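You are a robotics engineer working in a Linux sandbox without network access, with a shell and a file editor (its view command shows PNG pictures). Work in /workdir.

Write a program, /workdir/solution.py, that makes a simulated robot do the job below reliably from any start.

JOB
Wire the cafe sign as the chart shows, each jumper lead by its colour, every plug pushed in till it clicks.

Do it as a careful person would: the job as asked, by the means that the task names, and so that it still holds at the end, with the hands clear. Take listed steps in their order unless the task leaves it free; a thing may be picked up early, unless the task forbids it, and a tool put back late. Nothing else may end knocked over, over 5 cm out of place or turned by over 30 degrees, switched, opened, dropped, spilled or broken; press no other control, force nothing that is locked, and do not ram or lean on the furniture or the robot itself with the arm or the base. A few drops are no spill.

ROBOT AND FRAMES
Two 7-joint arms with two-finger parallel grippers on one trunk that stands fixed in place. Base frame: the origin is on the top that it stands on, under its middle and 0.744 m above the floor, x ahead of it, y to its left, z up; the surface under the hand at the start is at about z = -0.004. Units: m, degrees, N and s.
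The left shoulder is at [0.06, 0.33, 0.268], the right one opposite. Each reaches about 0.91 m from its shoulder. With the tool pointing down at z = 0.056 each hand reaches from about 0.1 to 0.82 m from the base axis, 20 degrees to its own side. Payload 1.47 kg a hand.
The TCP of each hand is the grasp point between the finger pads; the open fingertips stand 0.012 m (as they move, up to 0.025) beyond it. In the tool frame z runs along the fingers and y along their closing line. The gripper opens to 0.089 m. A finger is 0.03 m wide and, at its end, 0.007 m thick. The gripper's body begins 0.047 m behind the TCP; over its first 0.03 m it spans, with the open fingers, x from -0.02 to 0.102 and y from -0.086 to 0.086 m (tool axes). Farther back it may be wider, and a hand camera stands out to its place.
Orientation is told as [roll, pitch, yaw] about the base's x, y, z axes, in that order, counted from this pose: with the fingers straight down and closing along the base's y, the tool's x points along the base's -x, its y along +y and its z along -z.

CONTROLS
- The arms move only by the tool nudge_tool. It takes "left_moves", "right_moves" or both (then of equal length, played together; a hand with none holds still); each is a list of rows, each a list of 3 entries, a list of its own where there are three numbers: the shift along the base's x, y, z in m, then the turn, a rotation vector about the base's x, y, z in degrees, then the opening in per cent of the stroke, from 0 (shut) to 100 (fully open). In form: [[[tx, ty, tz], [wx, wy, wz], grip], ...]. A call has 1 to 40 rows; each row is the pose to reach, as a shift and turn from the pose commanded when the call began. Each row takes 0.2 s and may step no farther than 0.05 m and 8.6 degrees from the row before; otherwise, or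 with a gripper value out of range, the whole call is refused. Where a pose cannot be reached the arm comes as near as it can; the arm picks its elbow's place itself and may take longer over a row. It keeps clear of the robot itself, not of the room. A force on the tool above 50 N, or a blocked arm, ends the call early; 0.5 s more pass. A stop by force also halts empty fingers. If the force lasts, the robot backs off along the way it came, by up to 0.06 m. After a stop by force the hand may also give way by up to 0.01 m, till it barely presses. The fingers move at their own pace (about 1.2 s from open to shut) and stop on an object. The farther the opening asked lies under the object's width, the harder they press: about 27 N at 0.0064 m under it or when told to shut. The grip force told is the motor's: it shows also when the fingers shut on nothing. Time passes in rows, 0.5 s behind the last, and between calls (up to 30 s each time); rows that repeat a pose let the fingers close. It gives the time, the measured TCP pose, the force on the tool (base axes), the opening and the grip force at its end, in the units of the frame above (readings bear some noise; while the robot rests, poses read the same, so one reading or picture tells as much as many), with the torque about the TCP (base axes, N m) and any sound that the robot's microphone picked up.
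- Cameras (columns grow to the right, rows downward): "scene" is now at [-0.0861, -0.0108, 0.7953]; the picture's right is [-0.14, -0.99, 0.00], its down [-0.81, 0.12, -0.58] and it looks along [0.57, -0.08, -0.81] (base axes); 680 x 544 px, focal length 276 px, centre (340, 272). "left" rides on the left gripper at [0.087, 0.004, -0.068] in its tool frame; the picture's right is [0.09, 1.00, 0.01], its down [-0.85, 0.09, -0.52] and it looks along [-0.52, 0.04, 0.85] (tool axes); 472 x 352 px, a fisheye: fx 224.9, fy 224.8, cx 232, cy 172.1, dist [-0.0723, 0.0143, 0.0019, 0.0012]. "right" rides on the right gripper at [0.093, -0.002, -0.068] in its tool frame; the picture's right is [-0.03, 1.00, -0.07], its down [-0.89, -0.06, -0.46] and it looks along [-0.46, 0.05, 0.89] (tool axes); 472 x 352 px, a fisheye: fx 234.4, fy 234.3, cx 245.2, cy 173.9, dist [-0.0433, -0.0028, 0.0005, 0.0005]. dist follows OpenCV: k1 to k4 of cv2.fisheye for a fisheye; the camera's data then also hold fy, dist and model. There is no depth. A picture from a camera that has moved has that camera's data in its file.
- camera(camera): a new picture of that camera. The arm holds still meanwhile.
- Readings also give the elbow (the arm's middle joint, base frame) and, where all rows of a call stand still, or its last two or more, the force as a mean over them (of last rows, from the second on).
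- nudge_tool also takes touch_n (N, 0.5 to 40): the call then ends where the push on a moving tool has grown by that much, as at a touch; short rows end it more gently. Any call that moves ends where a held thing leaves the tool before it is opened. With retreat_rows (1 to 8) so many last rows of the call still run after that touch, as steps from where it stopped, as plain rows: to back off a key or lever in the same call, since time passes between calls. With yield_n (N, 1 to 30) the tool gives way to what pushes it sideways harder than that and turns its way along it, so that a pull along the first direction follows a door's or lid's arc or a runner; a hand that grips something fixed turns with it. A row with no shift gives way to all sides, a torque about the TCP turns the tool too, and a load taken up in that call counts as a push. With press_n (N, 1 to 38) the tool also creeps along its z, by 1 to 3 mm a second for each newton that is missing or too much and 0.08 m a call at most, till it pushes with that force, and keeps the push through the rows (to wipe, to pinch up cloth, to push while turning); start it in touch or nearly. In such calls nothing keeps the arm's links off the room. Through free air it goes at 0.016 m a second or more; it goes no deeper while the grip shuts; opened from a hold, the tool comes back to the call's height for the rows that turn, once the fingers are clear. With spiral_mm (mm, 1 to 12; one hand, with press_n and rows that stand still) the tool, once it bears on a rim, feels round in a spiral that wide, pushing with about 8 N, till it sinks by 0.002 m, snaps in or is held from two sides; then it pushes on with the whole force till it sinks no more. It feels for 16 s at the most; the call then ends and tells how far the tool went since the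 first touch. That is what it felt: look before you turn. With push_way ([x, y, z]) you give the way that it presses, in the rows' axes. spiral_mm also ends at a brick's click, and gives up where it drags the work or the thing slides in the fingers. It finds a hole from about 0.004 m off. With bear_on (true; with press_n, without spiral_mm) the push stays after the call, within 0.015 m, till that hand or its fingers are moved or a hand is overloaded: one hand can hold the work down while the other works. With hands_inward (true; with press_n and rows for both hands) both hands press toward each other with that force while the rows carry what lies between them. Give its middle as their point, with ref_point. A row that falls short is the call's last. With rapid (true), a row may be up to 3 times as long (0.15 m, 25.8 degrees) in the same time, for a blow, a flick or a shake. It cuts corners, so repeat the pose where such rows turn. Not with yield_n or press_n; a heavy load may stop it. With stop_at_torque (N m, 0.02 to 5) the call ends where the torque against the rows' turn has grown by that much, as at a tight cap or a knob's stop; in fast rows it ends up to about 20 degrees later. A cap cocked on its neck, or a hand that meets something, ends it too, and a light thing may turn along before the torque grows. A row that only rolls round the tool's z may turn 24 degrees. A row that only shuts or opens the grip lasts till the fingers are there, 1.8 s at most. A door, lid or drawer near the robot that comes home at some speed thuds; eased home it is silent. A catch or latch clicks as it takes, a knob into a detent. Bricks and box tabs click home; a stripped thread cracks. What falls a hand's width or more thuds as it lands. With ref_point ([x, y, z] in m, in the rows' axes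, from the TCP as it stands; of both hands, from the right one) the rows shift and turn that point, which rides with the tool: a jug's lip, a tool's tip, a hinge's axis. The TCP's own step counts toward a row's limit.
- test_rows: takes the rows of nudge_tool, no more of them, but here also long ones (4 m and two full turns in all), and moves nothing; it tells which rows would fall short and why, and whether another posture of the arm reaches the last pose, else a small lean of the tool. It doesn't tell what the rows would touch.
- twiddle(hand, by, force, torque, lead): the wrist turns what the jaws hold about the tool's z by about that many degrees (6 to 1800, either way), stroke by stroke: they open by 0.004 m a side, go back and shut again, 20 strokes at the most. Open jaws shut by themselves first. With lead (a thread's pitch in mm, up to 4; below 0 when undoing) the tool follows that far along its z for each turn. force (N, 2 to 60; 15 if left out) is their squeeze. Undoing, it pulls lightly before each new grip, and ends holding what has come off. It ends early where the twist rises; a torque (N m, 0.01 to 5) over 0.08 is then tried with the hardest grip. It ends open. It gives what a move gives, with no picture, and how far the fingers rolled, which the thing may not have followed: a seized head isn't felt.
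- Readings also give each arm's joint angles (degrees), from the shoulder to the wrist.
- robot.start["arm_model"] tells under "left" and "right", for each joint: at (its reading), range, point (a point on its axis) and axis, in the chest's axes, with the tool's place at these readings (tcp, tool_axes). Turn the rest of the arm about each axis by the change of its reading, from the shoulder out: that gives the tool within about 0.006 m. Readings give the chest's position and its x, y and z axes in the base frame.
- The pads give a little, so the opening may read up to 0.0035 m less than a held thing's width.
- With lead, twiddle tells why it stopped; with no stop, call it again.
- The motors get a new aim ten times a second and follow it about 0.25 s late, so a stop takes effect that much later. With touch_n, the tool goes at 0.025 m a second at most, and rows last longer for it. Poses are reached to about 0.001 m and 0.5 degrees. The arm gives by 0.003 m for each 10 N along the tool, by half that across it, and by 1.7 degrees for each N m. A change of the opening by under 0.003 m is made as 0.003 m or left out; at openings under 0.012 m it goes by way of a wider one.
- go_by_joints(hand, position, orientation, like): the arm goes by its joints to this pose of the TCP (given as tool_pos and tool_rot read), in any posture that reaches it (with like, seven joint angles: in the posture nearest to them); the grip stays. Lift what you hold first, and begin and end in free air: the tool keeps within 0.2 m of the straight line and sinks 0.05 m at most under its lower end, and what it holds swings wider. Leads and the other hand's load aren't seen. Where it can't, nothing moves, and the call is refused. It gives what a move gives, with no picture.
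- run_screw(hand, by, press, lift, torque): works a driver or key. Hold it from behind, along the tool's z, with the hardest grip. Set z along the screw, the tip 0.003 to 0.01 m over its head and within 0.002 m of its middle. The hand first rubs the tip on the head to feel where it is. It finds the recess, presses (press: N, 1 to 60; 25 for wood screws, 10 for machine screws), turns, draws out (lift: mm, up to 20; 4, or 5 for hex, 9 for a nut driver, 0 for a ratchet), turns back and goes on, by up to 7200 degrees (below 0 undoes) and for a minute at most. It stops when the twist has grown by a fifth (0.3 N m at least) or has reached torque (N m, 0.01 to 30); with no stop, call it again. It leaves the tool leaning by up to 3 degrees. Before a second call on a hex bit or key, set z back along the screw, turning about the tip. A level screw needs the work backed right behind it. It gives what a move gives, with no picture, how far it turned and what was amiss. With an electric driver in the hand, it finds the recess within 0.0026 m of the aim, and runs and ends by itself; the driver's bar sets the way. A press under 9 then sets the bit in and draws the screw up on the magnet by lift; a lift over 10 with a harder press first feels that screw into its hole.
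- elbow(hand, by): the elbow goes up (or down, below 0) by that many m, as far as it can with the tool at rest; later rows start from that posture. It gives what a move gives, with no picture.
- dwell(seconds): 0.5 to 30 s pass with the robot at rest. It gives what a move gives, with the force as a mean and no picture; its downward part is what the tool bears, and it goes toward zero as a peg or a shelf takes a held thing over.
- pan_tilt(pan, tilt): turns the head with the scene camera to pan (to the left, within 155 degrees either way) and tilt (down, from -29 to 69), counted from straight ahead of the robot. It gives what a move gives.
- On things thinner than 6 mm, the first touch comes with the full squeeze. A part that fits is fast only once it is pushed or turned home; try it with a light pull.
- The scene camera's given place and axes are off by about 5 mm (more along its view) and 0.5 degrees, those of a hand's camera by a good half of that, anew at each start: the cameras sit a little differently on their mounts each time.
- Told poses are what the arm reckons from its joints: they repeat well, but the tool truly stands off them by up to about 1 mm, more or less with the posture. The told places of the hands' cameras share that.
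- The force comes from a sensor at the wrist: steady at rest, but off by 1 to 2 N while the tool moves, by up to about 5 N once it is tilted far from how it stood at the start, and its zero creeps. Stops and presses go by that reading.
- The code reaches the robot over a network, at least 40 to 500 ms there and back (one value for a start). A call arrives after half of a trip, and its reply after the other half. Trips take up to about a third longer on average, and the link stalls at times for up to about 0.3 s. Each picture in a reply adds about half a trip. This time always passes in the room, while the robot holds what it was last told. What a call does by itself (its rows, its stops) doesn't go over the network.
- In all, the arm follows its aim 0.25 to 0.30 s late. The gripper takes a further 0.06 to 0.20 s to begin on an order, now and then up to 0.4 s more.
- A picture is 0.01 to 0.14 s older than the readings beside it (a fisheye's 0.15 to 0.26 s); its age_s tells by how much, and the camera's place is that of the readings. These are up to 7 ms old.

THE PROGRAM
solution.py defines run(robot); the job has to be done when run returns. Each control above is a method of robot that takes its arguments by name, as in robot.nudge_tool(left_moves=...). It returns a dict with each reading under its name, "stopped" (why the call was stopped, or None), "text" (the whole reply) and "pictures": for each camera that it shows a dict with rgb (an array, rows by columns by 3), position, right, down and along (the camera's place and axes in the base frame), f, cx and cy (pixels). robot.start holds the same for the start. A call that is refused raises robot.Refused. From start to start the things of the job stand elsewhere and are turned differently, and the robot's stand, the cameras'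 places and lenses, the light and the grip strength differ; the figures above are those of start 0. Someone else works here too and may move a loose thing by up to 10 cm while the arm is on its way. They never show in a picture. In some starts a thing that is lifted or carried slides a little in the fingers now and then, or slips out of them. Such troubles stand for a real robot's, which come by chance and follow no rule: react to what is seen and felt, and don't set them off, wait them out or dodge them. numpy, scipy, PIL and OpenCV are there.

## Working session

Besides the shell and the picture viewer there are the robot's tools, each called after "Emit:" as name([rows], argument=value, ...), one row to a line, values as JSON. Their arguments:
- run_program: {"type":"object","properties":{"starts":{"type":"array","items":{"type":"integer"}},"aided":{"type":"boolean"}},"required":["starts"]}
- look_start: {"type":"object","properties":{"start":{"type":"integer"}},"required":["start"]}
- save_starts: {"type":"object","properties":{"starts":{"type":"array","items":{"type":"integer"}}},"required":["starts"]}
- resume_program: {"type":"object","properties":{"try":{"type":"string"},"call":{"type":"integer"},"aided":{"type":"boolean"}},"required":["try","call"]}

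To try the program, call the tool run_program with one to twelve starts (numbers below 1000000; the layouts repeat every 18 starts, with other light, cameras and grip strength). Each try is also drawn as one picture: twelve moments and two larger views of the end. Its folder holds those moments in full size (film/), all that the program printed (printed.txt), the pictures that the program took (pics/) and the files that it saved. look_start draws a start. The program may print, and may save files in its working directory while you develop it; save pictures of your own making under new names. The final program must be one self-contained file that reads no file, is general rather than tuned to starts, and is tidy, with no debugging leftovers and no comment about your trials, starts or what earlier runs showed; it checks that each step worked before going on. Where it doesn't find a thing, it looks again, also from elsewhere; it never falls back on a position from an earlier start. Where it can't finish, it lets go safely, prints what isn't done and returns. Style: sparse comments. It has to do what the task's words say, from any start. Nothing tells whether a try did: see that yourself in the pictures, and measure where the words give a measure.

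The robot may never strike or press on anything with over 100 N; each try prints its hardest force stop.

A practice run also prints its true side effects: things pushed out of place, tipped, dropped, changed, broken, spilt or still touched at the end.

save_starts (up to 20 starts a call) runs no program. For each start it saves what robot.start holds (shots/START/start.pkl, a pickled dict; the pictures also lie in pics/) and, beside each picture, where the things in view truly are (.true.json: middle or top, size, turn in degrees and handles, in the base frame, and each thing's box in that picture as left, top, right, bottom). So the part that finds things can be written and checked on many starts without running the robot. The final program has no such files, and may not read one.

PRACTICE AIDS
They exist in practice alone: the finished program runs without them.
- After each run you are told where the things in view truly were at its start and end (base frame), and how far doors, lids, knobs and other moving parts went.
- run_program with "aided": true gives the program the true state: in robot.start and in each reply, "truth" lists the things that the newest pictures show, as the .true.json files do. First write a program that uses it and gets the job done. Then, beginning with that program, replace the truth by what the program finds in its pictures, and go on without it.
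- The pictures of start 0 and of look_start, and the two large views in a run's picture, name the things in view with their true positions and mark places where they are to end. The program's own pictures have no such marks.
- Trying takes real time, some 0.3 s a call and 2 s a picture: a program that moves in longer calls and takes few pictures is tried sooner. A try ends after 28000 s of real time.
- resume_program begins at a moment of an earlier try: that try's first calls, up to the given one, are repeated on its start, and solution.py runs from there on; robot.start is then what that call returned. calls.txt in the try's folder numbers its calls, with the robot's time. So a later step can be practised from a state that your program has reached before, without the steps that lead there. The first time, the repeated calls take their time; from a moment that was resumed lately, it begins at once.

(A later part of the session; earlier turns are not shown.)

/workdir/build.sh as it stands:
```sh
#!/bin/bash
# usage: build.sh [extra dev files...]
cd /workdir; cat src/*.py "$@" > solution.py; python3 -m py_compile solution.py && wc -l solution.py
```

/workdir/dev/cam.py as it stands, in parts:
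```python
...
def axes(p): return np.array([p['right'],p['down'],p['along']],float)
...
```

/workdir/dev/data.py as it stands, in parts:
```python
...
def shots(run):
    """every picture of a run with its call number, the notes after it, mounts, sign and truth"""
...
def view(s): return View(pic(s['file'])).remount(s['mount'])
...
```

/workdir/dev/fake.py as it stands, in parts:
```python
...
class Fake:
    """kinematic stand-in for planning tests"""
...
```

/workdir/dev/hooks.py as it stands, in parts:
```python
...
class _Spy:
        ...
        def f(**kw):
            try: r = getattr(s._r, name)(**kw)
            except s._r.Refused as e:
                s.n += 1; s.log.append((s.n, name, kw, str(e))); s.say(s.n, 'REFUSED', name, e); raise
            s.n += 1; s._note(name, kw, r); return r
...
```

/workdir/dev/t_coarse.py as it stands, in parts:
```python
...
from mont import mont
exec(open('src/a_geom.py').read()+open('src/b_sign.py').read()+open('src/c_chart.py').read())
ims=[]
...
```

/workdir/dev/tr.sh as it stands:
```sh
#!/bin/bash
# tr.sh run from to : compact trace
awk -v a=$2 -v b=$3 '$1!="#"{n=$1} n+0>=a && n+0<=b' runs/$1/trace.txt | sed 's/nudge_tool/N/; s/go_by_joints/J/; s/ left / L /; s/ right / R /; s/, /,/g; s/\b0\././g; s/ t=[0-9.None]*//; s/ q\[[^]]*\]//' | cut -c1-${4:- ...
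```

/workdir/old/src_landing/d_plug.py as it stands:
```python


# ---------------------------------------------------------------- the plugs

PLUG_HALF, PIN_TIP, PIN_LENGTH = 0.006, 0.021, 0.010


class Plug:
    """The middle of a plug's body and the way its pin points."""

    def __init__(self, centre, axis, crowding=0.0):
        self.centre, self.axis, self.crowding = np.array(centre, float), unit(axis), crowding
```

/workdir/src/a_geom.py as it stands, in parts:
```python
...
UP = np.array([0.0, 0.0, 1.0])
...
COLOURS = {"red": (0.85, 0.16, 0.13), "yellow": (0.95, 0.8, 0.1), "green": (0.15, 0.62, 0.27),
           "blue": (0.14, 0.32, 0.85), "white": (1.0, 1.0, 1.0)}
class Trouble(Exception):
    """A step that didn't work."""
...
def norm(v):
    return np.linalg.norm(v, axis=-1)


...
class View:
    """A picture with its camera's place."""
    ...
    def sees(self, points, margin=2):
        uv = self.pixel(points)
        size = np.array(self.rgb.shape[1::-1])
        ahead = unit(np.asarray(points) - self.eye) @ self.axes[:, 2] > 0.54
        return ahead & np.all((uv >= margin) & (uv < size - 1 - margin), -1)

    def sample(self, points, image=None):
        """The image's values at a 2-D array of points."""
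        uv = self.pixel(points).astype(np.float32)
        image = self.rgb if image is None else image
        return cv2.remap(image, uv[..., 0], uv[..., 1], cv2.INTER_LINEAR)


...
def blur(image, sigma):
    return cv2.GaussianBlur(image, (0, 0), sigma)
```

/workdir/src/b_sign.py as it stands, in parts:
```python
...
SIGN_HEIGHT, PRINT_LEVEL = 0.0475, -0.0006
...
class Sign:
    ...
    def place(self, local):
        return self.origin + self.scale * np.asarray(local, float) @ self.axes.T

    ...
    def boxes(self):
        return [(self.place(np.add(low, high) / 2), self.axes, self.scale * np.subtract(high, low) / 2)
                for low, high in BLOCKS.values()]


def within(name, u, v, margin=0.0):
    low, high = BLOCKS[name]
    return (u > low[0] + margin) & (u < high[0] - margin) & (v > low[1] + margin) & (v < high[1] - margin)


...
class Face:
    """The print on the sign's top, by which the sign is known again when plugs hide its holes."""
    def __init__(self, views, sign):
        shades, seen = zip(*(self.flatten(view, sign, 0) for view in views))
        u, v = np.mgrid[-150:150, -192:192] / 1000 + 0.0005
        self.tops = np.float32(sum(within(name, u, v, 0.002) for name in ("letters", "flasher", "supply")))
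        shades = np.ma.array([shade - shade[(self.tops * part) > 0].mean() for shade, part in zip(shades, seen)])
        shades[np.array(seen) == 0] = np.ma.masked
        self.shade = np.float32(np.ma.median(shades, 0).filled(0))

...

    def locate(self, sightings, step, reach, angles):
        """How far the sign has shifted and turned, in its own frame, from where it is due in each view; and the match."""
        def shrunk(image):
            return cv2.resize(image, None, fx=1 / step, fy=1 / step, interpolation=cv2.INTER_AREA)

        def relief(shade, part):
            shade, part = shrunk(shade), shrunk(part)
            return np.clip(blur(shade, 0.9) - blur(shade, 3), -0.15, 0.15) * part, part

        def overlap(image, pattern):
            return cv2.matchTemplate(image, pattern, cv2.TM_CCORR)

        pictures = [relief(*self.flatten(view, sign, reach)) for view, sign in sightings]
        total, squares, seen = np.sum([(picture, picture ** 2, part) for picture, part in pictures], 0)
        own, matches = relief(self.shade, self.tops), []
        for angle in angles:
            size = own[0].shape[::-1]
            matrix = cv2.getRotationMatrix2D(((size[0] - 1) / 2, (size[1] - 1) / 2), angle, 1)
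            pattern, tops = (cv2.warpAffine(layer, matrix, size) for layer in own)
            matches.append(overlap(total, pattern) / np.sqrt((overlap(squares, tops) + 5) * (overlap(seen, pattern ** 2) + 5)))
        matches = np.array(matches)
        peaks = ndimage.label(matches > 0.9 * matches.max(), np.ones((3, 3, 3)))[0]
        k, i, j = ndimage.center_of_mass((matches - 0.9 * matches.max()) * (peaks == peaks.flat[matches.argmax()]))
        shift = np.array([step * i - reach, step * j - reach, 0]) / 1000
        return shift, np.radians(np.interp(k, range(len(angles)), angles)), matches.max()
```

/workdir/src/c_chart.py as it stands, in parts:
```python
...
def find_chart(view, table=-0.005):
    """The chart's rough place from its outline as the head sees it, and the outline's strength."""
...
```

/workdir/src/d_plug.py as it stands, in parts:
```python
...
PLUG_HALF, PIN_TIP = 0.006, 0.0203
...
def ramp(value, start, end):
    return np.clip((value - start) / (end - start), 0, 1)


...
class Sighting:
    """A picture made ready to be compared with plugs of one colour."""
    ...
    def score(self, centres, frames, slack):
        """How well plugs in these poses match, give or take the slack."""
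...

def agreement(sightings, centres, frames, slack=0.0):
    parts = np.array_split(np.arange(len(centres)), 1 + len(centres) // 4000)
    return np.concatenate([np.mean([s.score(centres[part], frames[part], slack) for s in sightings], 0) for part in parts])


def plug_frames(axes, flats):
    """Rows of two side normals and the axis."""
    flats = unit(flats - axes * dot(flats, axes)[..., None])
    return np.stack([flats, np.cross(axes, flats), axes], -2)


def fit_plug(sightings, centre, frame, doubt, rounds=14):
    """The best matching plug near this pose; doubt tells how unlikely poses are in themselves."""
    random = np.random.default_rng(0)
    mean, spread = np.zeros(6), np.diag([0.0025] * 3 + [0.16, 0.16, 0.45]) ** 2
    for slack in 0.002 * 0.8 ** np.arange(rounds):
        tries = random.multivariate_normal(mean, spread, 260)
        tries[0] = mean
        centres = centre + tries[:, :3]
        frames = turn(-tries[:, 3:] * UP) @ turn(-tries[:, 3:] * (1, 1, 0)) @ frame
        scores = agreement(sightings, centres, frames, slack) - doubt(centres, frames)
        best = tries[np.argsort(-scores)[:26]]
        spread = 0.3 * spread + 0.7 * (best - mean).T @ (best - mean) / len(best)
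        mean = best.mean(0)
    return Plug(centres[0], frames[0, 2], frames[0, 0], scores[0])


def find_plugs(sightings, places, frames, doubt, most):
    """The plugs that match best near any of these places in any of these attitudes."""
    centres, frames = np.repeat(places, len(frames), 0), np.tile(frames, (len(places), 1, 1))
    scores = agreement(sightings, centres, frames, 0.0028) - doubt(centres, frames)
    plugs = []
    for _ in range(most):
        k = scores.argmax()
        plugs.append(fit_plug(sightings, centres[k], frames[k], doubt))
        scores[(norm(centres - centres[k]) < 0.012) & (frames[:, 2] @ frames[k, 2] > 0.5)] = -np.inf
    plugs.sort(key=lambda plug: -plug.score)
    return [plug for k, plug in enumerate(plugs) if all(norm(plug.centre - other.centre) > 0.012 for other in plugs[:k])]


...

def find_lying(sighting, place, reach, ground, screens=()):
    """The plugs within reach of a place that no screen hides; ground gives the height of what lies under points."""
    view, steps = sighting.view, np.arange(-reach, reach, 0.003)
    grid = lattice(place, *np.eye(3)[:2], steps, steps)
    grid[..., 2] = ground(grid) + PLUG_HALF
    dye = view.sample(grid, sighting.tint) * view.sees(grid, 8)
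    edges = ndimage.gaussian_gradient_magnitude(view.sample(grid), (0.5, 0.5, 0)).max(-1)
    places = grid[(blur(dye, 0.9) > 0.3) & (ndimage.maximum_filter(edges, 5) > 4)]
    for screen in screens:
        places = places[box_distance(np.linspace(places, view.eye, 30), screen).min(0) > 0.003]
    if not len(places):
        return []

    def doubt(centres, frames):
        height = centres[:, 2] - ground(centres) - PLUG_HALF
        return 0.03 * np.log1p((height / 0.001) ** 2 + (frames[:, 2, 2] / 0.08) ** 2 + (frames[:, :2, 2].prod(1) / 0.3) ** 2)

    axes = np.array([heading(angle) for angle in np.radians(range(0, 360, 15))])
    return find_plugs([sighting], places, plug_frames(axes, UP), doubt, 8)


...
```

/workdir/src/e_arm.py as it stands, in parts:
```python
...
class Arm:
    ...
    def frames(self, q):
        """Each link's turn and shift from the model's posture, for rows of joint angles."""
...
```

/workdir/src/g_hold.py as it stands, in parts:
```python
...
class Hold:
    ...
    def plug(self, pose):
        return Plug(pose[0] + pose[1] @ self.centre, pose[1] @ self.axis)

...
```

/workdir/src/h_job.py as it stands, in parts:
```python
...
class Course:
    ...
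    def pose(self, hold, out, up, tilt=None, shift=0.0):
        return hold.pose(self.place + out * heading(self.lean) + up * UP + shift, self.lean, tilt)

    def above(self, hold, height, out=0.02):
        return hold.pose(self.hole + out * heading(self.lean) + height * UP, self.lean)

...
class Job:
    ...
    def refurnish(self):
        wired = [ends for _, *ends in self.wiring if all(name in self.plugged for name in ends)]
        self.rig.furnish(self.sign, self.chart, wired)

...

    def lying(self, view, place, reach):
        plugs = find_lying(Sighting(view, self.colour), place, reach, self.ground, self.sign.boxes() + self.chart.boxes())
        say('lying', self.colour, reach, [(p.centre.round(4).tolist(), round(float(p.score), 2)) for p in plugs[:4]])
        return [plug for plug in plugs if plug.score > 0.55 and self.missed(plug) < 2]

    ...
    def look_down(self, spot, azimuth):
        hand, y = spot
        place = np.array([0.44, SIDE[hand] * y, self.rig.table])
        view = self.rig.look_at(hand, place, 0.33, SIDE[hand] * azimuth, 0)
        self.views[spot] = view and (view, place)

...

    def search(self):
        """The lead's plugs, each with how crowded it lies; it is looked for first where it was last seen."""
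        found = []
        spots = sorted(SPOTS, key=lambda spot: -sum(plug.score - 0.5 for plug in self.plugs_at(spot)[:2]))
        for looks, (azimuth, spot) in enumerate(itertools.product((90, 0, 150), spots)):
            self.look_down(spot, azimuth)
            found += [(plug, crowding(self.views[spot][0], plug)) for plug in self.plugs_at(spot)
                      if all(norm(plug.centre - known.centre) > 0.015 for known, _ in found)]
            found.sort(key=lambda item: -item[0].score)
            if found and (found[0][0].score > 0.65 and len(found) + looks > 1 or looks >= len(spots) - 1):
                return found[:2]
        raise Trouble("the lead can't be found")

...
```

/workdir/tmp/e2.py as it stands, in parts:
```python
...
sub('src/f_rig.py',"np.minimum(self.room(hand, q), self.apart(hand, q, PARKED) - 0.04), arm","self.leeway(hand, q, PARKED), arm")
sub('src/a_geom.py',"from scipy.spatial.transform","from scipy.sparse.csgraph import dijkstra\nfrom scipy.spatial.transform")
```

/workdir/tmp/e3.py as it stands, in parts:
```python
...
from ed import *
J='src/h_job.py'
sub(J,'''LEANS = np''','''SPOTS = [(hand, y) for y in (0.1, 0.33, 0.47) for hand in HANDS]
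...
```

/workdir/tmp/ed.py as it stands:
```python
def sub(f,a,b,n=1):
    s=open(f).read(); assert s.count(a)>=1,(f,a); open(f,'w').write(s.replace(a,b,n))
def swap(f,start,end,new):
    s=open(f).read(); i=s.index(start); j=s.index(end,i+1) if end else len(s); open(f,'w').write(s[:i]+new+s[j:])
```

View /workdir/tmp/v.png

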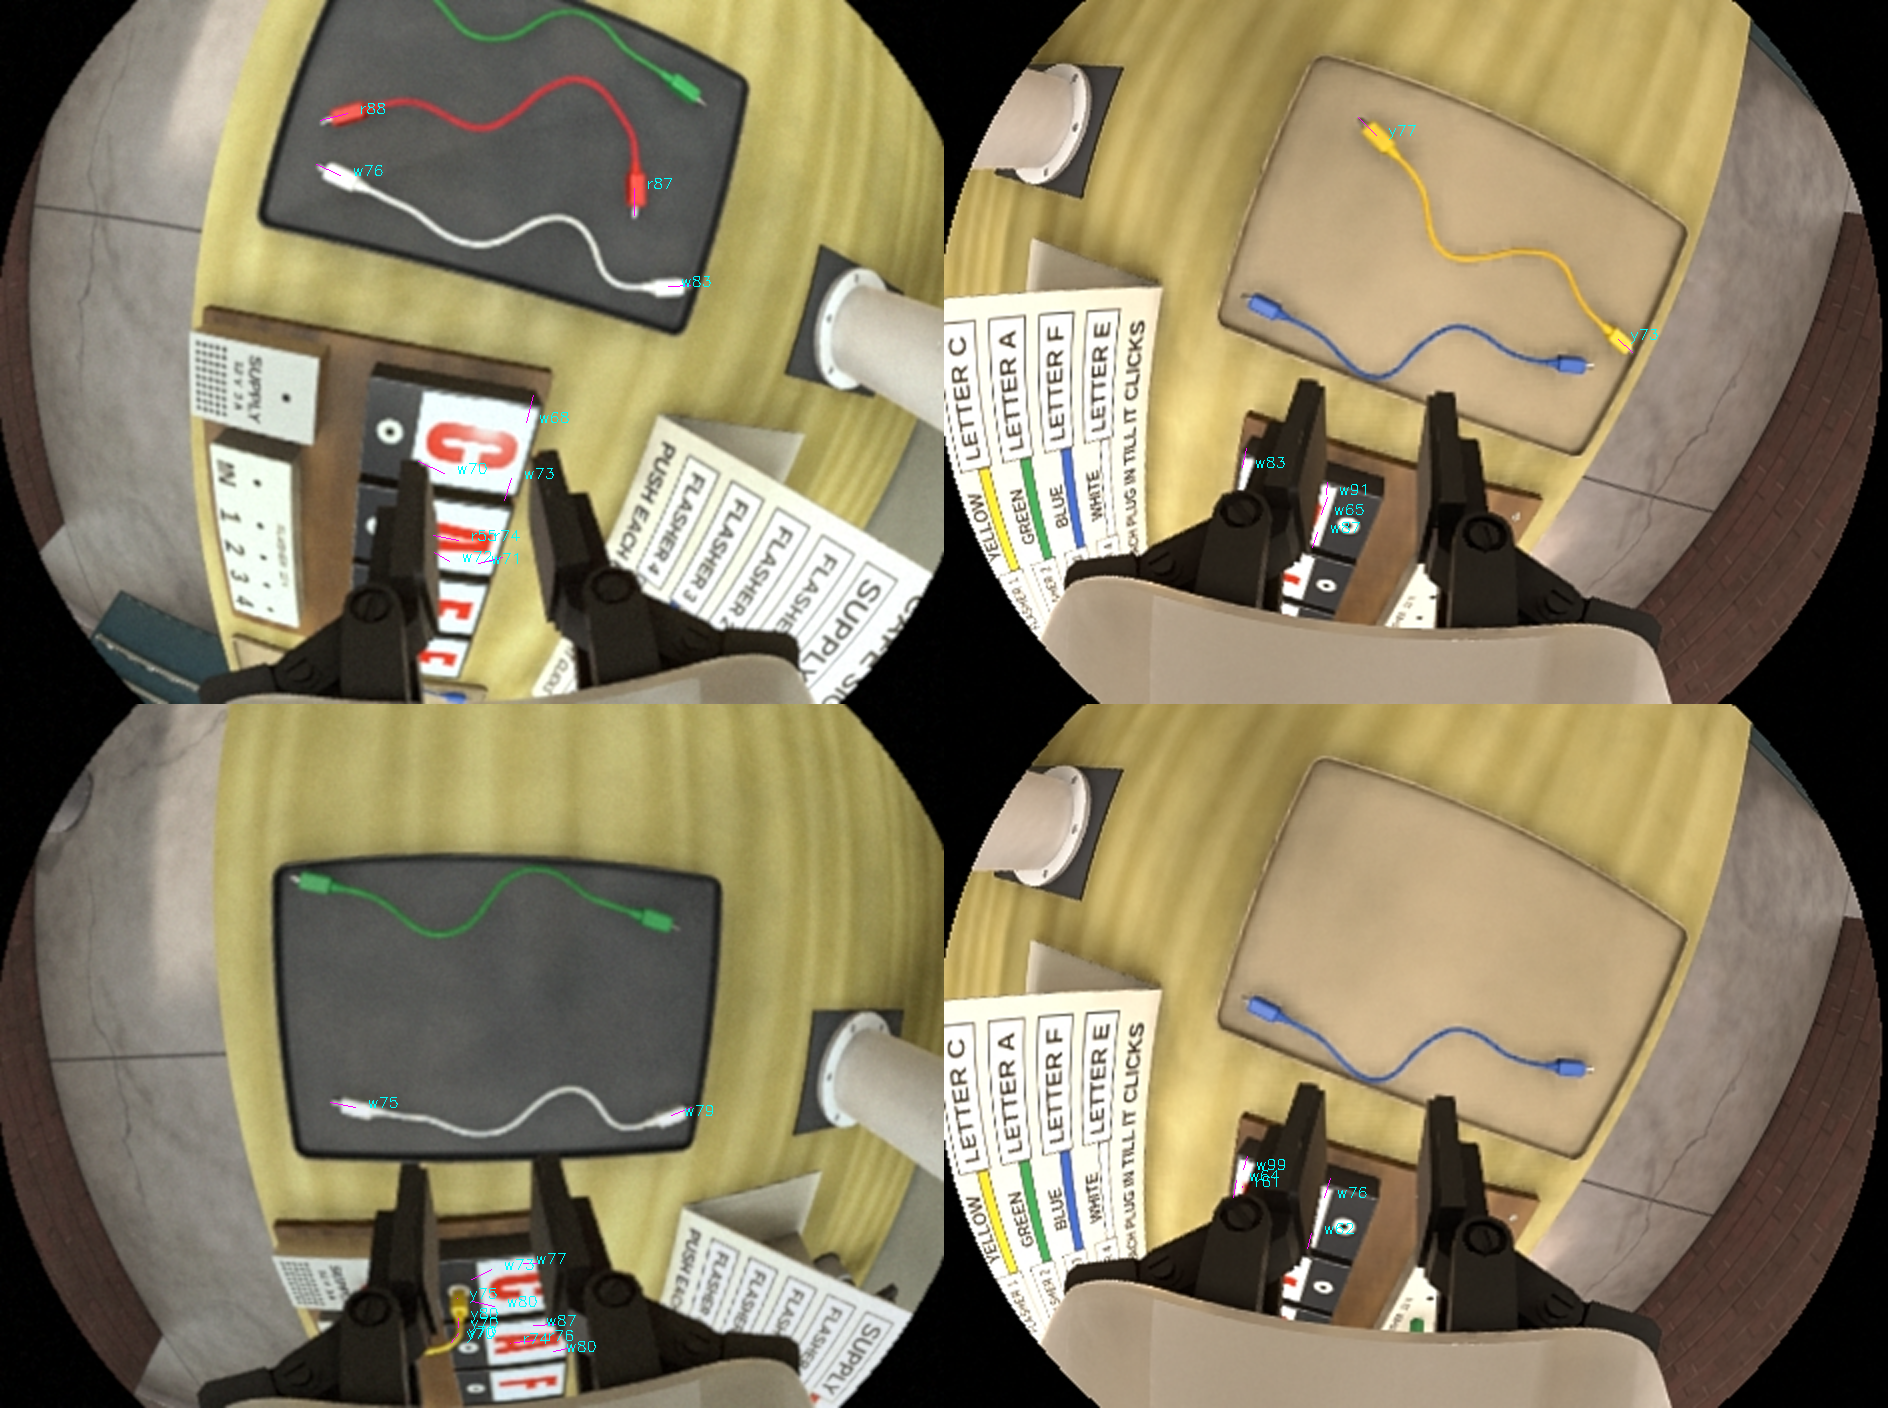

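```bash
cd /workdir && cat > tmp/e4.py <<'E'
import sys; sys.path.insert(0,'tmp')
from ed import *
B='src/b_sign.py'; J='src/h_job.py'; D='src/d_plug.py'
swap(B,"        shades, seen = zip(","    def locate",'''        pictures, seen = zip(*(self.flatten(view, sign, 0) for view in views))
        u, v = np.mgrid[-150:150, -192:192] / 1000 + 0.0005
        self.tops = np.float32(sum(within(name, u, v, 0.002) for name in ("letters", "flasher", "supply")))
        levels = np.array([picture[self.tops * part > 0].mean(0) for picture, part in zip(pictures, seen)])
        pictures = np.ma.array(pictures - (levels - levels.mean(0))[:, None, None])
        pictures[np.array(seen) == 0] = np.ma.masked
        self.picture = np.float32(np.ma.median(pictures, 0).filled(levels.mean()))

    @staticmethod
    def flatten(view, sign, reach):
        """A logarithmic picture of the plane of the sign's top with a pixel for each millimetre, and what of it is in view."""
        u, v = np.mgrid[-150 - reach:150 + reach, -192 - reach:192 + reach] / 1000 + 0.0005
        grid = sign.place(np.dstack([u, v, np.full_like(u, PRINT_LEVEL)]))
        return np.log(view.sample(grid) + 25), np.float32(view.sees(grid, 6))

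    def bare(self, sign):
        """The sign without leads, seen from a metre above."""
        return View({"rgb": np.exp(self.picture) - 25, "position": sign.place(UP), "right": sign.axes[:, 1],
                     "down": sign.axes[:, 0], "along": -UP, "f": 1000, "cx": 191.5, "cy": 149.5})

''')
sub(B,'''        def relief(shade, part):
            shade, part = shrunk(shade), shrunk(part)''','''        def relief(picture, part):
            shade, part = shrunk(picture.min(-1)), shrunk(part)''')
sub(B,"relief(self.shade, self.tops)","relief(self.picture, self.tops)")
sub(D,'''def find_lying(sighting, place, reach, ground, screens=()):
    """The plugs within reach of a place that no screen hides; ground gives the height of what lies under points."""''','''def find_lying(sighting, backdrop, place, reach, ground, screens):
    """The plugs within reach of a place that no screen hides and that aren't just the backdrop's print.

    ground gives the height of what lies under points."""''')
sub(D,'''        return 0.03 * np.log1p((height / 0.001) ** 2 + (frames[:, 2, 2] / 0.08) ** 2 + (frames[:, :2, 2].prod(1) / 0.3) ** 2)
''','''        uneven = (height / 0.001) ** 2 + (frames[:, 2, 2] / 0.08) ** 2 + (frames[:, :2, 2].prod(1) / 0.3) ** 2
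        behind = centres + (centres - view.eye) * PLUG_HALF / (view.eye[2] - centres[:, 2:])
        return 0.03 * np.log1p(uneven) + 0.7 * np.maximum(backdrop.score(behind, frames, 0.002), 0)
''')
swap(J,"    def lying(self","        say('lying'",'''    def lying(self, view, place, reach, screens=()):
        sightings = (Sighting(each, self.colour) for each in (view, self.face.bare(self.sign)))
        plugs = find_lying(*sightings, place, reach, self.ground, screens)
''')
swap(J,"        self.views[spot] = view and","    def search",'''        tool, axes = self.rig.pose(hand)
        screens = [(tool - 0.025 * axes[:, 2], axes, np.array([0.016, 0.03, 0.05])),
                   (tool - 0.075 * axes[:, 2], axes, np.array([0.035, 0.075, 0.04]))]
        screens += [(centre, frame, half + 0.009 * (y > 0.2)) for centre, frame, half in self.sign.boxes()]
        screens += [(centre, frame, half + 0.012) for centre, frame, half in self.chart.boxes()]
        self.views[spot] = view and (view, place, 0.27, screens)

    def plugs_at(self, spot):
        return self.lying(*self.views[spot])[:3] if self.views.get(spot) else []

''')
E
python3 tmp/e4.py && cat > dev/t_lie.py <<'E'
# every colour against search and survey pictures: scores of true plugs and of false ones
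exec(open('/workdir/dev/data.py').read())
def say(*a):
    if a[0]=='lying':
        T=[np.array(t['centre']) for t in s['truth'] if t['name']==a[1]+' jumper plug']
        o=[f"{100*sc:.0f}"+('' if any(norm(t-c)<0.015 for t in T) else 'X') for c,sc in a[3] if sc>0.45]
        if o: print('|',a[1][0],*o,end=' ')
for run in sys.argv[1:]:
    S=shots(run); f=Fake(globals(),int(run.split('start')[1])%18); job=Job(f); job.chart,_=find_chart(View(f.start['pictures']['scene']))
    H=[s for s in S if s['hand']!='scene'][:10]; job.face=Face([view(s) for s in H],H[-1]['sign'])
    for s in H[3:4]+H[7:8]+[s for s in S if s['notes'] and s['notes'][0].startswith('lying') and ' 0.27 ' in s['notes'][0]]:
        job.sign=s['sign']; job.refurnish(); job.rig.state=s['state']; job.rig.look_at=lambda *a: view(s); print(run[-7:],s['n'],s['hand'][0],end=' '); t0=time.time()
        spot=(s['hand'],0.19); job.look_down(spot,0)
        for job.colour in COLOURS: job.plugs_at(spot)
        print(f'{(time.time()-t0)/5:.1f}s')
E
python3 dev/t_lie.py runs/019_start0 runs/019_start13 runs/018_start15
```

```text
_start0 22 l | r 69X 69X 58X Traceback (most recent call last):
  File "/workdir/dev/t_lie.py", line 14, in <module>
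    for job.colour in COLOURS: job.plugs_at(spot)
                               ~~~~~~~~~~~~^^^^^^
  File "<string>", line 1226, in plugs_at
  File "<string>", line 1207, in lying
  File "<string>", line 573, in find_lying
  File "<string>", line 530, in find_plugs
  File "<string>", line 570, in doubt
  File "<string>", line 488, in score
  File "<string>", line 128, in sample
cv2.error: OpenCV(4.12.0) /io/opencv/modules/imgproc/src/imgwarp.cpp:1713: error: (-215:Assertion failed) dst.cols < SHRT_MAX && dst.rows < SHRT_MAX && src.cols < SHRT_MAX && src.rows < SHRT_MAX in function 'remap'
```

```bash
cd /workdir && sed -i 's/np.maximum(backdrop.score(behind, frames, 0.002), 0)/np.maximum(agreement([backdrop], behind, frames, 0.002), 0)/' src/d_plug.py && python3 dev/t_lie.py runs/019_start0 runs/019_start13 runs/018_start15
```

```text
_start0 22 l | r 69X 69X 58X | b 86 | w 62X 61X 55X 52X 1.3s
_start0 41 r | r 81 78X 76X 70X | w 102 65X 64X 63X 1.9s
_start0 59 r | r 88 88 54X 48X | g 80 | w 83 76 51X 48X 2.5s
_start0 193 l | y 77 72 51X 48X | b 83 82 | w 54X 53X 52X 51X 1.6s
_start0 289 r | r 81 73X 62X 61X | y 79 62X 60X | g 80 | w 86 81X 79 72X 2.5s
_start0 292 r | g 77 | w 79 75 51X 51X 1.9s
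_start0 553 l | b 84 82 | w 54X 53X 51X 50X 1.6s
_start0 666 r | r 84 75X 65X 63X | y 78 62X 60X 54 | g 71 | w 84 79X 78 68X 2.4s
start13 22 l | r 66X 61X | b 80 | w 52X 49X 1.6s
start13 42 r | r 72X 52X 1.3s
start13 59 r | r 89 87 | g 81 78 | w 94 89 59X 56X 2.1s
start15 22 l | r 57X 52X | y 68 | b 80 | w 50X 47X 1.3s
start15 45 r | r 71X 66X 63X | w 51X 48X 48X 1.5s
start15 61 r | r 94 | g 84 | w 94 92 57X 57X 2.1s
start15 64 r | r 91 87 | g 75 | w 81 48X 1.5s
start15 141 l | y 73 72 | b 78 77 | w 50X 2.2s
start15 234 r | r 91 90 71X 63X | y 64X 61X | g 82 | w 94 86 74X 74X 2.1s
start15 237 r | g 75 | w 84 46X 46X 1.3s
```

```bash
cd /workdir && cat > tmp/e5.py <<'E'
import sys; sys.path.insert(0,'tmp')
from ed import *
D='src/d_plug.py'
swap(D,"        behind = centres +","    axes = np.array([heading",'''        behind = centres + (centres - view.eye) * PLUG_HALF / (view.eye[2] - centres[:, 2:])
        return 0.03 * np.log1p(uneven) + backdrop.view.sample(behind[:, None], printed)[:, 0]

''')
sub(D,'''        return []

    def doubt''','''        return []
    printed = blur(ndimage.maximum_filter(ramp(backdrop.tint, 0.3, 0.7), 7), 3)

    def doubt''')
sub('src/a_geom.py','''        """The image's values at a 2-D array of points."""''','''        """The image's values at a 2-D array of points."""''')
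sub(D,"    scores = agreement(sightings, centres, frames, 0.0028) - doubt(centres, frames)","    scores = agreement(sightings, centres, frames, 0.0028, doubt)")
sub(D,"scores = agreement(sightings, centres, frames, slack) - doubt(centres, frames)","scores = agreement(sightings, centres, frames, slack, doubt)")
swap(D,"def agreement(","def plug_frames",'''def agreement(sightings, centres, frames, slack, doubt):
    """How well plugs in these poses match the pictures; doubt tells how unlikely poses are in themselves."""
    parts = zip(*(np.array_split(values, 1 + len(values) // 4000) for values in (centres, frames)))
    return np.concatenate([np.mean([s.score(*part, slack) for s in sightings], 0) - doubt(*part) for part in parts])


''')
sub(D,'''"""The best matching plug near this pose; doubt tells how unlikely poses are in themselves."""''','''"""The best matching plug near this pose."""''')
E
python3 tmp/e5.py && python3 dev/t_lie.py runs/019_start0 runs/019_start13 runs/018_start15
```

```text
_start0 22 l | b 86 | w 62X 61X 55X 52X 0.7s
_start0 41 r | r 81 | w 102 65X 64X 63X 1.0s
_start0 59 r | r 88 88 54X 48X | g 80 | w 83 76 51X 48X 1.4s
_start0 193 l | y 77 72 51X 48X | b 83 82 | w 54X 53X 52X 51X 0.9s
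_start0 289 r | r 81 73X 62X 61X | y 79 62X | g 80 | w 86 79 65X 61X 1.4s
_start0 292 r | g 77 | w 79 75 51X 51X 1.1s
_start0 553 l | b 84 82 | w 54X 53X 51X 50X 0.9s
_start0 666 r | r 84 75X 65X 63X | y 78 63X 56X 54 | g 71 | w 84 78 69X 49X 1.4s
start13 22 l | b 80 | w 52X 51X 48X 0.9s
start13 42 r 0.9s
start13 59 r | r 89 87 | g 81 78 | w 94 89 59X 56X 1.2s
start15 22 l | y 68 | b 80 | w 50X 47X 0.8s
start15 45 r | w 54X 0.9s
start15 61 r | r 94 | g 84 | w 94 92 57X 57X 1.2s
start15 64 r | r 91 87 | g 75 | w 81 48X 1.0s
start15 141 l | y 73 72 | b 78 77 | w 50X 1.3s
start15 234 r | r 91 90 71X 63X | y 64X 61X | g 82 | w 94 86 57X 56X 1.3s
start15 237 r | g 75 | w 84 46X 46X 0.8s
```

```bash
cd /workdir && cat > tmp/e6.py <<'E'
import sys; sys.path.insert(0,'tmp')
from ed import *
J='src/h_job.py'
swap(J,"            found.sort(key","        raise Trouble(\"the lead can't",'''            best = max((plug.score for plug, _ in found), default=0)
            found = [(plug, crowded) for plug, crowded in found if plug.score > min(0.85 * best, 0.68)]
            if found and (best > 0.65 and len(found) + looks > 1 or looks >= len(spots) - 1):
                return sorted(found, key=lambda item: -item[0].score)[:2]
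''')
E
python3 tmp/e6.py && ./build.sh dev/hooks.py
```

```text
1643 solution.py
```

Emit:
run_program(starts=[6,13,15,16,17,5], aided=true)

```text
start 6: the program ran to its end; ended at 1170 s after 687 calls; force stops 0; side effects: none; picture: runs/020_start6/film.png
truly, at the start (base frame, m): red jumper lead middle [0.471, -0.278, 0.003]; red jumper plug middle [0.589, -0.236, 0.007], turned 111.0 degrees; red jumper plug middle [0.359, -0.269, 0.007], turned 57.0 degrees; yellow jumper lead middle [0.432, 0.533, 0.003]; yellow jumper plug middle [0.523, 0.484, 0.007], turned 22.0 degrees; yellow jumper plug middle [0.308, 0.526, 0.007], turned 95.0 degrees; green jumper lead middle [0.515, -0.298, 0.003]; green jumper plug middle [0.632, -0.297, 0.007], turned 75.0 degrees; green jumper plug middle [0.413, -0.365, 0.007], turned 151.0 degrees; blue jumper lead middle [0.385, 0.431, 0.004]; blue jumper plug middle [0.508, 0.431, 0.007], turned 115.0 degrees; blue jumper plug middle [0.296, 0.504, 0.007], turned 58.0 degrees; white jumper lead middle [0.516, -0.216, 0.003]; white jumper plug middle [0.636, -0.169, 0.007], turned 127.0 degrees; white jumper plug middle [0.392, -0.237, 0.007], turned 75.0 degrees; black parts tray middle [0.502, -0.272, 0.004], turned 96.0 degrees
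truly, at the end (base frame, m): red jumper lead middle [0.504, 0.01, 0.122]; red jumper plug middle [0.491, -0.023, 0.057], turned -61.0 degrees; red jumper plug middle [0.514, 0.06, 0.058], turned 23.0 degrees; yellow jumper lead middle [0.463, 0.045, 0.114]; yellow jumper plug middle [0.513, 0.106, 0.058], turned 116.0 degrees; yellow jumper plug middle [0.413, -0.015, 0.057], turned 169.0 degrees; green jumper lead middle [0.468, 0.118, 0.113]; green jumper plug middle [0.41, 0.074, 0.058], turned -31.0 degrees; green jumper plug middle [0.512, 0.146, 0.057], turned -105.0 degrees; blue jumper lead middle [0.464, 0.166, 0.108]; blue jumper plug middle [0.511, 0.185, 0.057], turned 60.0 degrees; blue jumper plug middle [0.408, 0.163, 0.057], turned 150.0 degrees; white jumper lead middle [0.462, 0.252, 0.119]; white jumper plug middle [0.511, 0.225, 0.057], turned 110.0 degrees; white jumper plug middle [0.405, 0.251, 0.057], turned 101.0 degrees; beige parts tray middle [0.405, 0.481, 0.004], turned 81.0 degrees
green: the plug sits badly in the fingers
green: a hand fell short

start 13: the program ran to its end; ended at 3588 s after 2009 calls; force stops 0; side effects: none; picture: runs/020_start13/film.png
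truly, at the start (base frame, m): red jumper lead middle [0.452, -0.31, 0.001]; red jumper plug middle [0.575, -0.326, 0.004], turned 93.0 degrees; red jumper plug middle [0.324, -0.3, 0.004], turned 86.0 degrees; yellow jumper lead middle [0.481, 0.349, 0.001]; yellow jumper plug middle [0.605, 0.373, 0.004], turned 112.0 degrees; yellow jumper plug middle [0.37, 0.379, 0.004], turned 58.0 degrees; green jumper lead middle [0.436, -0.413, 0.001]; green jumper plug middle [0.557, -0.389, 0.004], turned 127.0 degrees; green jumper plug middle [0.31, -0.409, 0.004], turned 72.0 degrees; blue jumper lead middle [0.483, 0.302, 0.001]; blue jumper plug middle [0.598, 0.259, 0.004], turned 72.0 degrees; blue jumper plug middle [0.354, 0.301, 0.004], turned 105.0 degrees; white jumper lead middle [0.423, -0.255, 0.001]; white jumper plug middle [0.535, -0.28, 0.004], turned 36.0 degrees; white jumper plug middle [0.298, -0.286, 0.004], turned 116.0 degrees; black parts tray middle [0.432, -0.331, 0.001], turned 85.0 degrees
truly, at the end (base frame, m): red jumper lead middle [0.505, -0.074, 0.115]; red jumper plug middle [0.492, -0.11, 0.051], turned -31.0 degrees; red jumper plug middle [0.52, -0.034, 0.051], turned -31.0 degrees; yellow jumper lead middle [0.474, -0.056, 0.107]; yellow jumper plug middle [0.523, 0.009, 0.051], turned 150.0 degrees; yellow jumper plug middle [0.419, -0.096, 0.051], turned 119.0 degrees; green jumper lead middle [0.48, 0.032, 0.116]; green jumper plug middle [0.424, -0.012, 0.052], turned 20.0 degrees; green jumper plug middle [0.526, 0.045, 0.051], turned 150.0 degrees; blue jumper lead middle [0.483, 0.302, 0.001]; blue jumper plug middle [0.598, 0.259, 0.004], turned 72.0 degrees; blue jumper plug middle [0.354, 0.301, 0.004], turned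 105.0 degrees; white jumper lead middle [0.489, 0.152, 0.117]; white jumper plug middle [0.435, 0.153, 0.051], turned -30.0 degrees; white jumper plug middle [0.531, 0.119, 0.051], turned -87.0 degrees; beige parts tray middle [0.49, 0.374, 0.001], turned 80.0 degrees
blue: the fingers missed the plug
blue: the fingers missed the plug
blue: the plug isn't there
blue: the plug isn't there
blue: the lead can't be found
blue: the lead can't be found
blue: the lead can't be found
blue: the lead can't be found
blue: the lead can't be found
blue: the lead can't be found
blue: the lead can't be found
blue: the lead can't be found
blue: the lead can't be found
blue: the lead can't be found
blue: the lead can't be found
Not done: the blue lead isn't in FLASHER 3.
Not done: the blue lead isn't in LETTER F.

start 15: the program ran to its end; ended at 1700 s after 847 calls; force stops 0; side effects: none; picture: runs/020_start15/film.png
truly, at the start (base frame, m): red jumper lead middle [0.435, -0.444, -0.002]; red jumper plug middle [0.559, -0.456, 0.002], turned 90.0 degrees; red jumper plug middle [0.346, -0.38, 0.002], turned 28.0 degrees; yellow jumper lead middle [0.433, 0.357, -0.002]; yellow jumper plug middle [0.555, 0.336, 0.002], turned 71.0 degrees; yellow jumper plug middle [0.311, 0.324, 0.002], turned 126.0 degrees; green jumper lead middle [0.439, -0.482, -0.002]; green jumper plug middle [0.566, -0.496, 0.002], turned 86.0 degrees; green jumper plug middle [0.339, -0.429, 0.002], turned 28.0 degrees; blue jumper lead middle [0.47, 0.274, -0.002]; blue jumper plug middle [0.592, 0.261, 0.002], turned 65.0 degrees; blue jumper plug middle [0.343, 0.269, 0.002], turned 81.0 degrees; white jumper lead middle [0.46, -0.346, -0.002]; white jumper plug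 middle [0.58, -0.378, 0.002], turned 73.0 degrees; white jumper plug middle [0.354, -0.292, 0.002], turned 52.0 degrees; cafe sign board middle [0.502, -0.031, 0.014], turned 86.0 degrees
truly, at the end (base frame, m): red jumper lead middle [0.557, -0.118, 0.116]; red jumper plug middle [0.544, -0.164, 0.05], turned 10.0 degrees; red jumper plug middle [0.574, -0.088, 0.049], turned -5.0 degrees; yellow jumper lead middle [0.531, -0.105, 0.102]; yellow jumper plug middle [0.578, -0.044, 0.049], turned 70.0 degrees; yellow jumper plug middle [0.47, -0.148, 0.049], turned 148.0 degrees; green jumper lead middle [0.535, -0.032, 0.117]; green jumper plug middle [0.478, -0.064, 0.049], turned -19.0 degrees; green jumper plug middle [0.582, -0.007, 0.049], turned -106.0 degrees; blue jumper lead middle [0.541, 0.025, 0.111]; blue jumper plug middle [0.485, 0.02, 0.048], turned -31.0 degrees; blue jumper plug middle [0.585, 0.03, 0.049], turned -92.0 degrees; white jumper lead middle [0.551, 0.085, 0.116]; white jumper plug middle [0.493, 0.103, 0.049], turned -31.0 degrees; white jumper plug middle [0.587, 0.066, 0.048], turned -121.0 degrees; black parts tray middle [0.454, -0.404, -0.002], turned 80.0 degrees

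start 16: the program ran to its end; ended at 1263 s after 756 calls; force stops 0; side effects: none; picture: runs/020_start16/film.png
truly, at the start (base frame, m): red jumper lead middle [0.351, -0.465, 0.001]; red jumper plug middle [0.462, -0.505, 0.005], turned 51.0 degrees; red jumper plug middle [0.226, -0.45, 0.005], turned 81.0 degrees; yellow jumper lead middle [0.476, 0.275, 0.001]; yellow jumper plug middle [0.592, 0.304, 0.005], turned 130.0 degrees; yellow jumper plug middle [0.375, 0.302, 0.005], turned 86.0 degrees; green jumper lead middle [0.336, -0.493, 0.001]; green jumper plug middle [0.44, -0.524, 0.005], turned 57.0 degrees; green jumper plug middle [0.215, -0.496, 0.005], turned 86.0 degrees; blue jumper lead middle [0.5, 0.219, 0.001]; blue jumper plug middle [0.605, 0.184, 0.005], turned 52.0 degrees; blue jumper plug middle [0.379, 0.19, 0.005], turned 111.0 degrees; white jumper lead middle [0.38, -0.389, 0.001]; white jumper plug middle [0.493, -0.426, 0.005], turned 36.0 degrees; white jumper plug middle [0.257, -0.372, 0.005], turned 83.0 degrees; wiring chart middle [0.183, -0.034, 0.127], turned 85.0 degrees
truly, at the end (base frame, m): red jumper lead middle [0.479, -0.226, 0.121]; red jumper plug middle [0.465, -0.268, 0.053], turned 14.0 degrees; red jumper plug middle [0.508, -0.197, 0.053], turned -2.0 degrees; yellow jumper lead middle [0.457, -0.203, 0.085]; yellow jumper plug middle [0.52, -0.154, 0.053], turned 75.0 degrees; yellow jumper plug middle [0.394, -0.238, 0.053], turned 176.0 degrees; green jumper lead middle [0.478, -0.132, 0.116]; green jumper plug middle [0.416, -0.156, 0.053], turned -31.0 degrees; green jumper plug middle [0.531, -0.117, 0.053], turned -121.0 degrees; blue jumper lead middle [0.499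, -0.074, 0.114]; blue jumper plug middle [0.541, -0.081, 0.054], turned 60.0 degrees; blue jumper plug middle [0.439, -0.072, 0.053], turned 135.0 degrees; white jumper lead middle [0.503, -0.016, 0.121]; white jumper plug middle [0.461, 0.01, 0.053], turned -30.0 degrees; white jumper plug middle [0.551, -0.045, 0.053], turned -83.0 degrees; black parts tray middle [0.359, -0.457, 0.001], turned 77.0 degrees
yellow: a hand fell short
yellow: a hand fell short
yellow: a hand fell short
yellow: a hand fell short
yellow: a hand fell short
yellow: a hand fell short

start 17: the program ran to its end; ended at 966 s after 557 calls; force stops 0; side effects: none; picture: runs/020_start17/film.png
truly, at the start (base frame, m): red jumper lead middle [0.458, -0.404, 0.005]; red jumper plug middle [0.574, -0.368, 0.009], turned 111.0 degrees; red jumper plug middle [0.369, -0.38, 0.009], turned 30.0 degrees; yellow jumper lead middle [0.432, 0.37, 0.005]; yellow jumper plug middle [0.556, 0.383, 0.009], turned 106.0 degrees; yellow jumper plug middle [0.354, 0.439, 0.009], turned 23.0 degrees; green jumper lead middle [0.474, -0.39, 0.01]; green jumper plug middle [0.555, -0.433, 0.01], turned 24.0 degrees; green jumper plug middle [0.362, -0.435, 0.01], turned 130.0 degrees; blue jumper lead middle [0.439, 0.341, 0.005]; blue jumper plug middle [0.565, 0.338, 0.009], turned 75.0 degrees; blue jumper plug middle [0.317, 0.313, 0.009], turned 124.0 degrees; white jumper lead middle [0.443, -0.343, 0.005]; white jumper plug middle [0.564, -0.316, 0.009], turned 132.0 degrees; white jumper plug middle [0.327, -0.305, 0.009], turned 79.0 degrees; cafe sign board middle [0.487, -0.009, 0.022], turned 85.0 degrees
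truly, at the end (base frame, m): red jumper lead middle [0.56, -0.133, 0.115]; red jumper plug middle [0.525, -0.156, 0.059], turned 13.0 degrees; red jumper plug middle [0.556, -0.076, 0.059], turned 15.0 degrees; yellow jumper lead middle [0.507, -0.086, 0.115]; yellow jumper plug middle [0.447, -0.14, 0.06], turned -1.0 degrees; yellow jumper plug middle [0.56, -0.03, 0.06], turned -106.0 degrees; green jumper lead middle [0.515, -0.017, 0.124]; green jumper plug middle [0.563, 0.01, 0.06], turned 75.0 degrees; green jumper plug middle [0.454, -0.051, 0.06], turned 165.0 degrees; blue jumper lead middle [0.52, 0.04, 0.114]; blue jumper plug middle [0.566, 0.048, 0.059], turned 60.0 degrees; blue jumper plug middle [0.461, 0.037, 0.059], turned 150.0 degrees; white jumper lead middle [0.529, 0.104, 0.128]; white jumper plug middle [0.568, 0.088, 0.06], turned 12.0 degrees; white jumper plug middle [0.467, 0.126, 0.059], turned 150.0 degrees; black parts tray middle [0.462, -0.36, 0.006], turned 90.0 degrees

start 5: the program ran to its end; ended at 282 s after 197 calls; force stops 0; side effects: none; picture: runs/020_start5/film.png
truly, at the start (base frame, m): red jumper lead middle [0.379, -0.396, 0.006]; red jumper plug middle [0.507, -0.405, 0.009], turned 82.0 degrees; red jumper plug middle [0.259, -0.416, 0.009], turned 135.0 degrees; yellow jumper lead middle [0.463, 0.362, 0.005]; yellow jumper plug middle [0.578, 0.33, 0.009], turned 68.0 degrees; yellow jumper plug middle [0.358, 0.303, 0.009], turned 153.0 degrees; green jumper lead middle [0.391, -0.496, 0.005]; green jumper plug middle [0.507, -0.458, 0.009], turned 104.0 degrees; green jumper plug middle [0.283, -0.524, 0.009], turned 130.0 degrees; blue jumper lead middle [0.467, 0.243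, 0.005]; blue jumper plug middle [0.589, 0.262, 0.009], turned 93.0 degrees; blue jumper plug middle [0.352, 0.251, 0.009], turned 59.0 degrees; white jumper lead middle [0.389, -0.367, 0.005]; white jumper plug middle [0.511, -0.378, 0.009], turned 74.0 degrees; white jumper plug middle [0.264, -0.383, 0.009], turned 99.0 degrees; wiring chart middle [0.19, -0.031, 0.131], turned 86.0 degrees
truly, at the end (base frame, m): red jumper lead middle [0.379, -0.396, 0.006]; red jumper plug middle [0.507, -0.405, 0.009], turned 82.0 degrees; red jumper plug middle [0.259, -0.416, 0.009], turned 135.0 degrees; yellow jumper lead middle [0.463, 0.362, 0.005]; yellow jumper plug middle [0.578, 0.33, 0.009], turned 68.0 degrees; yellow jumper plug middle [0.358, 0.303, 0.009], turned 153.0 degrees; green jumper lead middle [0.391, -0.496, 0.005]; green jumper plug middle [0.507, -0.458, 0.009], turned 104.0 degrees; green jumper plug middle [0.283, -0.524, 0.009], turned 130.0 degrees; blue jumper lead middle [0.467, 0.243, 0.005]; blue jumper plug middle [0.589, 0.262, 0.009], turned 93.0 degrees; blue jumper plug middle [0.352, 0.251, 0.009], turned 59.0 degrees; white jumper lead middle [0.389, -0.367, 0.005]; white jumper plug middle [0.511, -0.378, 0.009], turned 74.0 degrees; white jumper plug middle [0.264, -0.383, 0.009], turned 99.0 degrees; black parts tray middle [0.401, -0.422, 0.006], turned 99.0 degrees
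survey: the views of the sign don't agree
survey: the views of the sign don't agree
survey: the views of the sign don't agree
Not done: no lead is plugged in.
```

```bash
cd /workdir; grep -h "^# sign\|^# overlook" runs/020_start5/trace.txt; echo; grep -h "^# touch" runs/020_start*/trace.txt | awk '{printf "%s ", $3*1000}'; echo; n=$(grep -B1 -m1 "trouble" runs/020_start13/trace.txt | head -1 | cut -d' ' -f1); dev/tr.sh 020_start13 $((n-7)) $n 200; grep -h "cpu" runs/020_*/trace.txt
```

```text
# overlook 0.7733 0.3745
# overlook 0.7749 0.3649
# sign left [0.4593, -0.0581, 0.0465] -0.0249 1.0414 [0.0016, -0.0001, -0.0012, -0.0016, 0.0015, -0.0013] 0.0002 [10, 10, 10, 10, 10]
# sign right [0.461, -0.0577, 0.0464] -0.0246 1.041 [0.0023, -0.0004, 0.0026, -0.0056, -0.0053, -0.0035] 0.0016 [10, 10, 9, 10, 10]
# overlook 0.7677 0.3663
# overlook 0.7746 0.3655
# sign left [0.4593, -0.058, 0.0466] -0.0253 1.0401 [0.0017, -0.0002, -0.0011, -0.0016, 0.0011, -0.0011] 0.0001 [10, 10, 10, 10, 10]
# sign right [0.4611, -0.0578, 0.0467] -0.0257 1.0421 [0.0025, -0.0002, 0.0021, -0.0055, -0.006, -0.0026] 0.0017 [10, 10, 9, 10, 10]
# overlook 0.7679 0.3652
# overlook 0.7748 0.365
# sign left [0.4594, -0.0581, 0.0466] -0.0254 1.0399 [0.0015, -0.0002, -0.001, -0.0013, 0.0014, -0.0007] 0.0003 [10, 10, 10, 10, 10]
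# sign right [0.4612, -0.0578, 0.0464] -0.0261 1.0416 [0.0025, -0.0005, 0.0025, -0.0058, -0.0063, -0.0025] 0.0019 [10, 10, 9, 10, 10]

-3.7 -3.8 -3.8 6.5 6.5 -3.8 -3.6 -3.9 -3.6 -3.3 -3.7 0 -3.9 -5.6 -4.7 -3.7 -4.9 -4.3 -3.6 -3.4 -3.8 -3.9 -2.2 -3.2 -2.6 -3.4 -2.5 
371 J L  [.5991,.2602,.1862] [.2,-.2,158.3] F[-.2,-.4,-.4] op .0272 g0.0 dq 3.5 | [.598,.259,.004]y72t90 [.354,.301,.004]y105t90
372 N L  [.5981,.2586,.0772] [-.1,.3,158.3] F[-.1,-.5,-.3] op .0272 g0.1 | [.598,.259,.004]y72t90 [.354,.301,.004]y105t90
373 camera L 
# lying blue .02 [([.5978,.2598,.0043],.86),([.6191,.2579,.0045],-.0),([.5789,.291,.0045],-.0)]
374 N L  [.5979,.2601,.0412] [.0,.0,161.1] F[-.1,-.4,.0] op .0272 g0.1 | [.598,.259,.004]y72t90 [.354,.301,.004]y105t90
375 N L {'touch_n': 4} [.5981,.2597,.0333] [.0,.0,161.0] F[-.3,-.2,.7] op .0268 g0.1 | [.598,.259,.004]y72t90 [.354,.301,.004]y105t90 {'stopped': "stopped in row 8 (left hand): the force on the tool c
376 N L {'touch_n': 4} [.5981,.2597,.0333] [.0,.0,161.0] F[-.4,-.1,.6] op .0268 g0.0 | [.598,.259,.004]y72t90 [.354,.301,.004]y105t90 {'stopped': "stopped in row 3 (left hand): the force on the tool c
# touch .0065
377 N L  [.5982,.2596,.0351] [.0,.0,161.0] F[-.2,-.6,-.2] op .0272 g0.0 | [.598,.259,.004]y72t90 [.354,.301,.004]y105t90
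378 N L  [.5981,.2596,.0349] [.0,.0,161.3] F[-.2,-.7,-.2] op .0 g22.4 | [.598,.259,.004]y71t90 [.354,.301,.004]y105t90
# trouble the fingers missed the plug
# cpu 215.005
# cpu 137.8763
# cpu 165.6046
# cpu 118.7524
# cpu 22.2418
# cpu 148.3295
```

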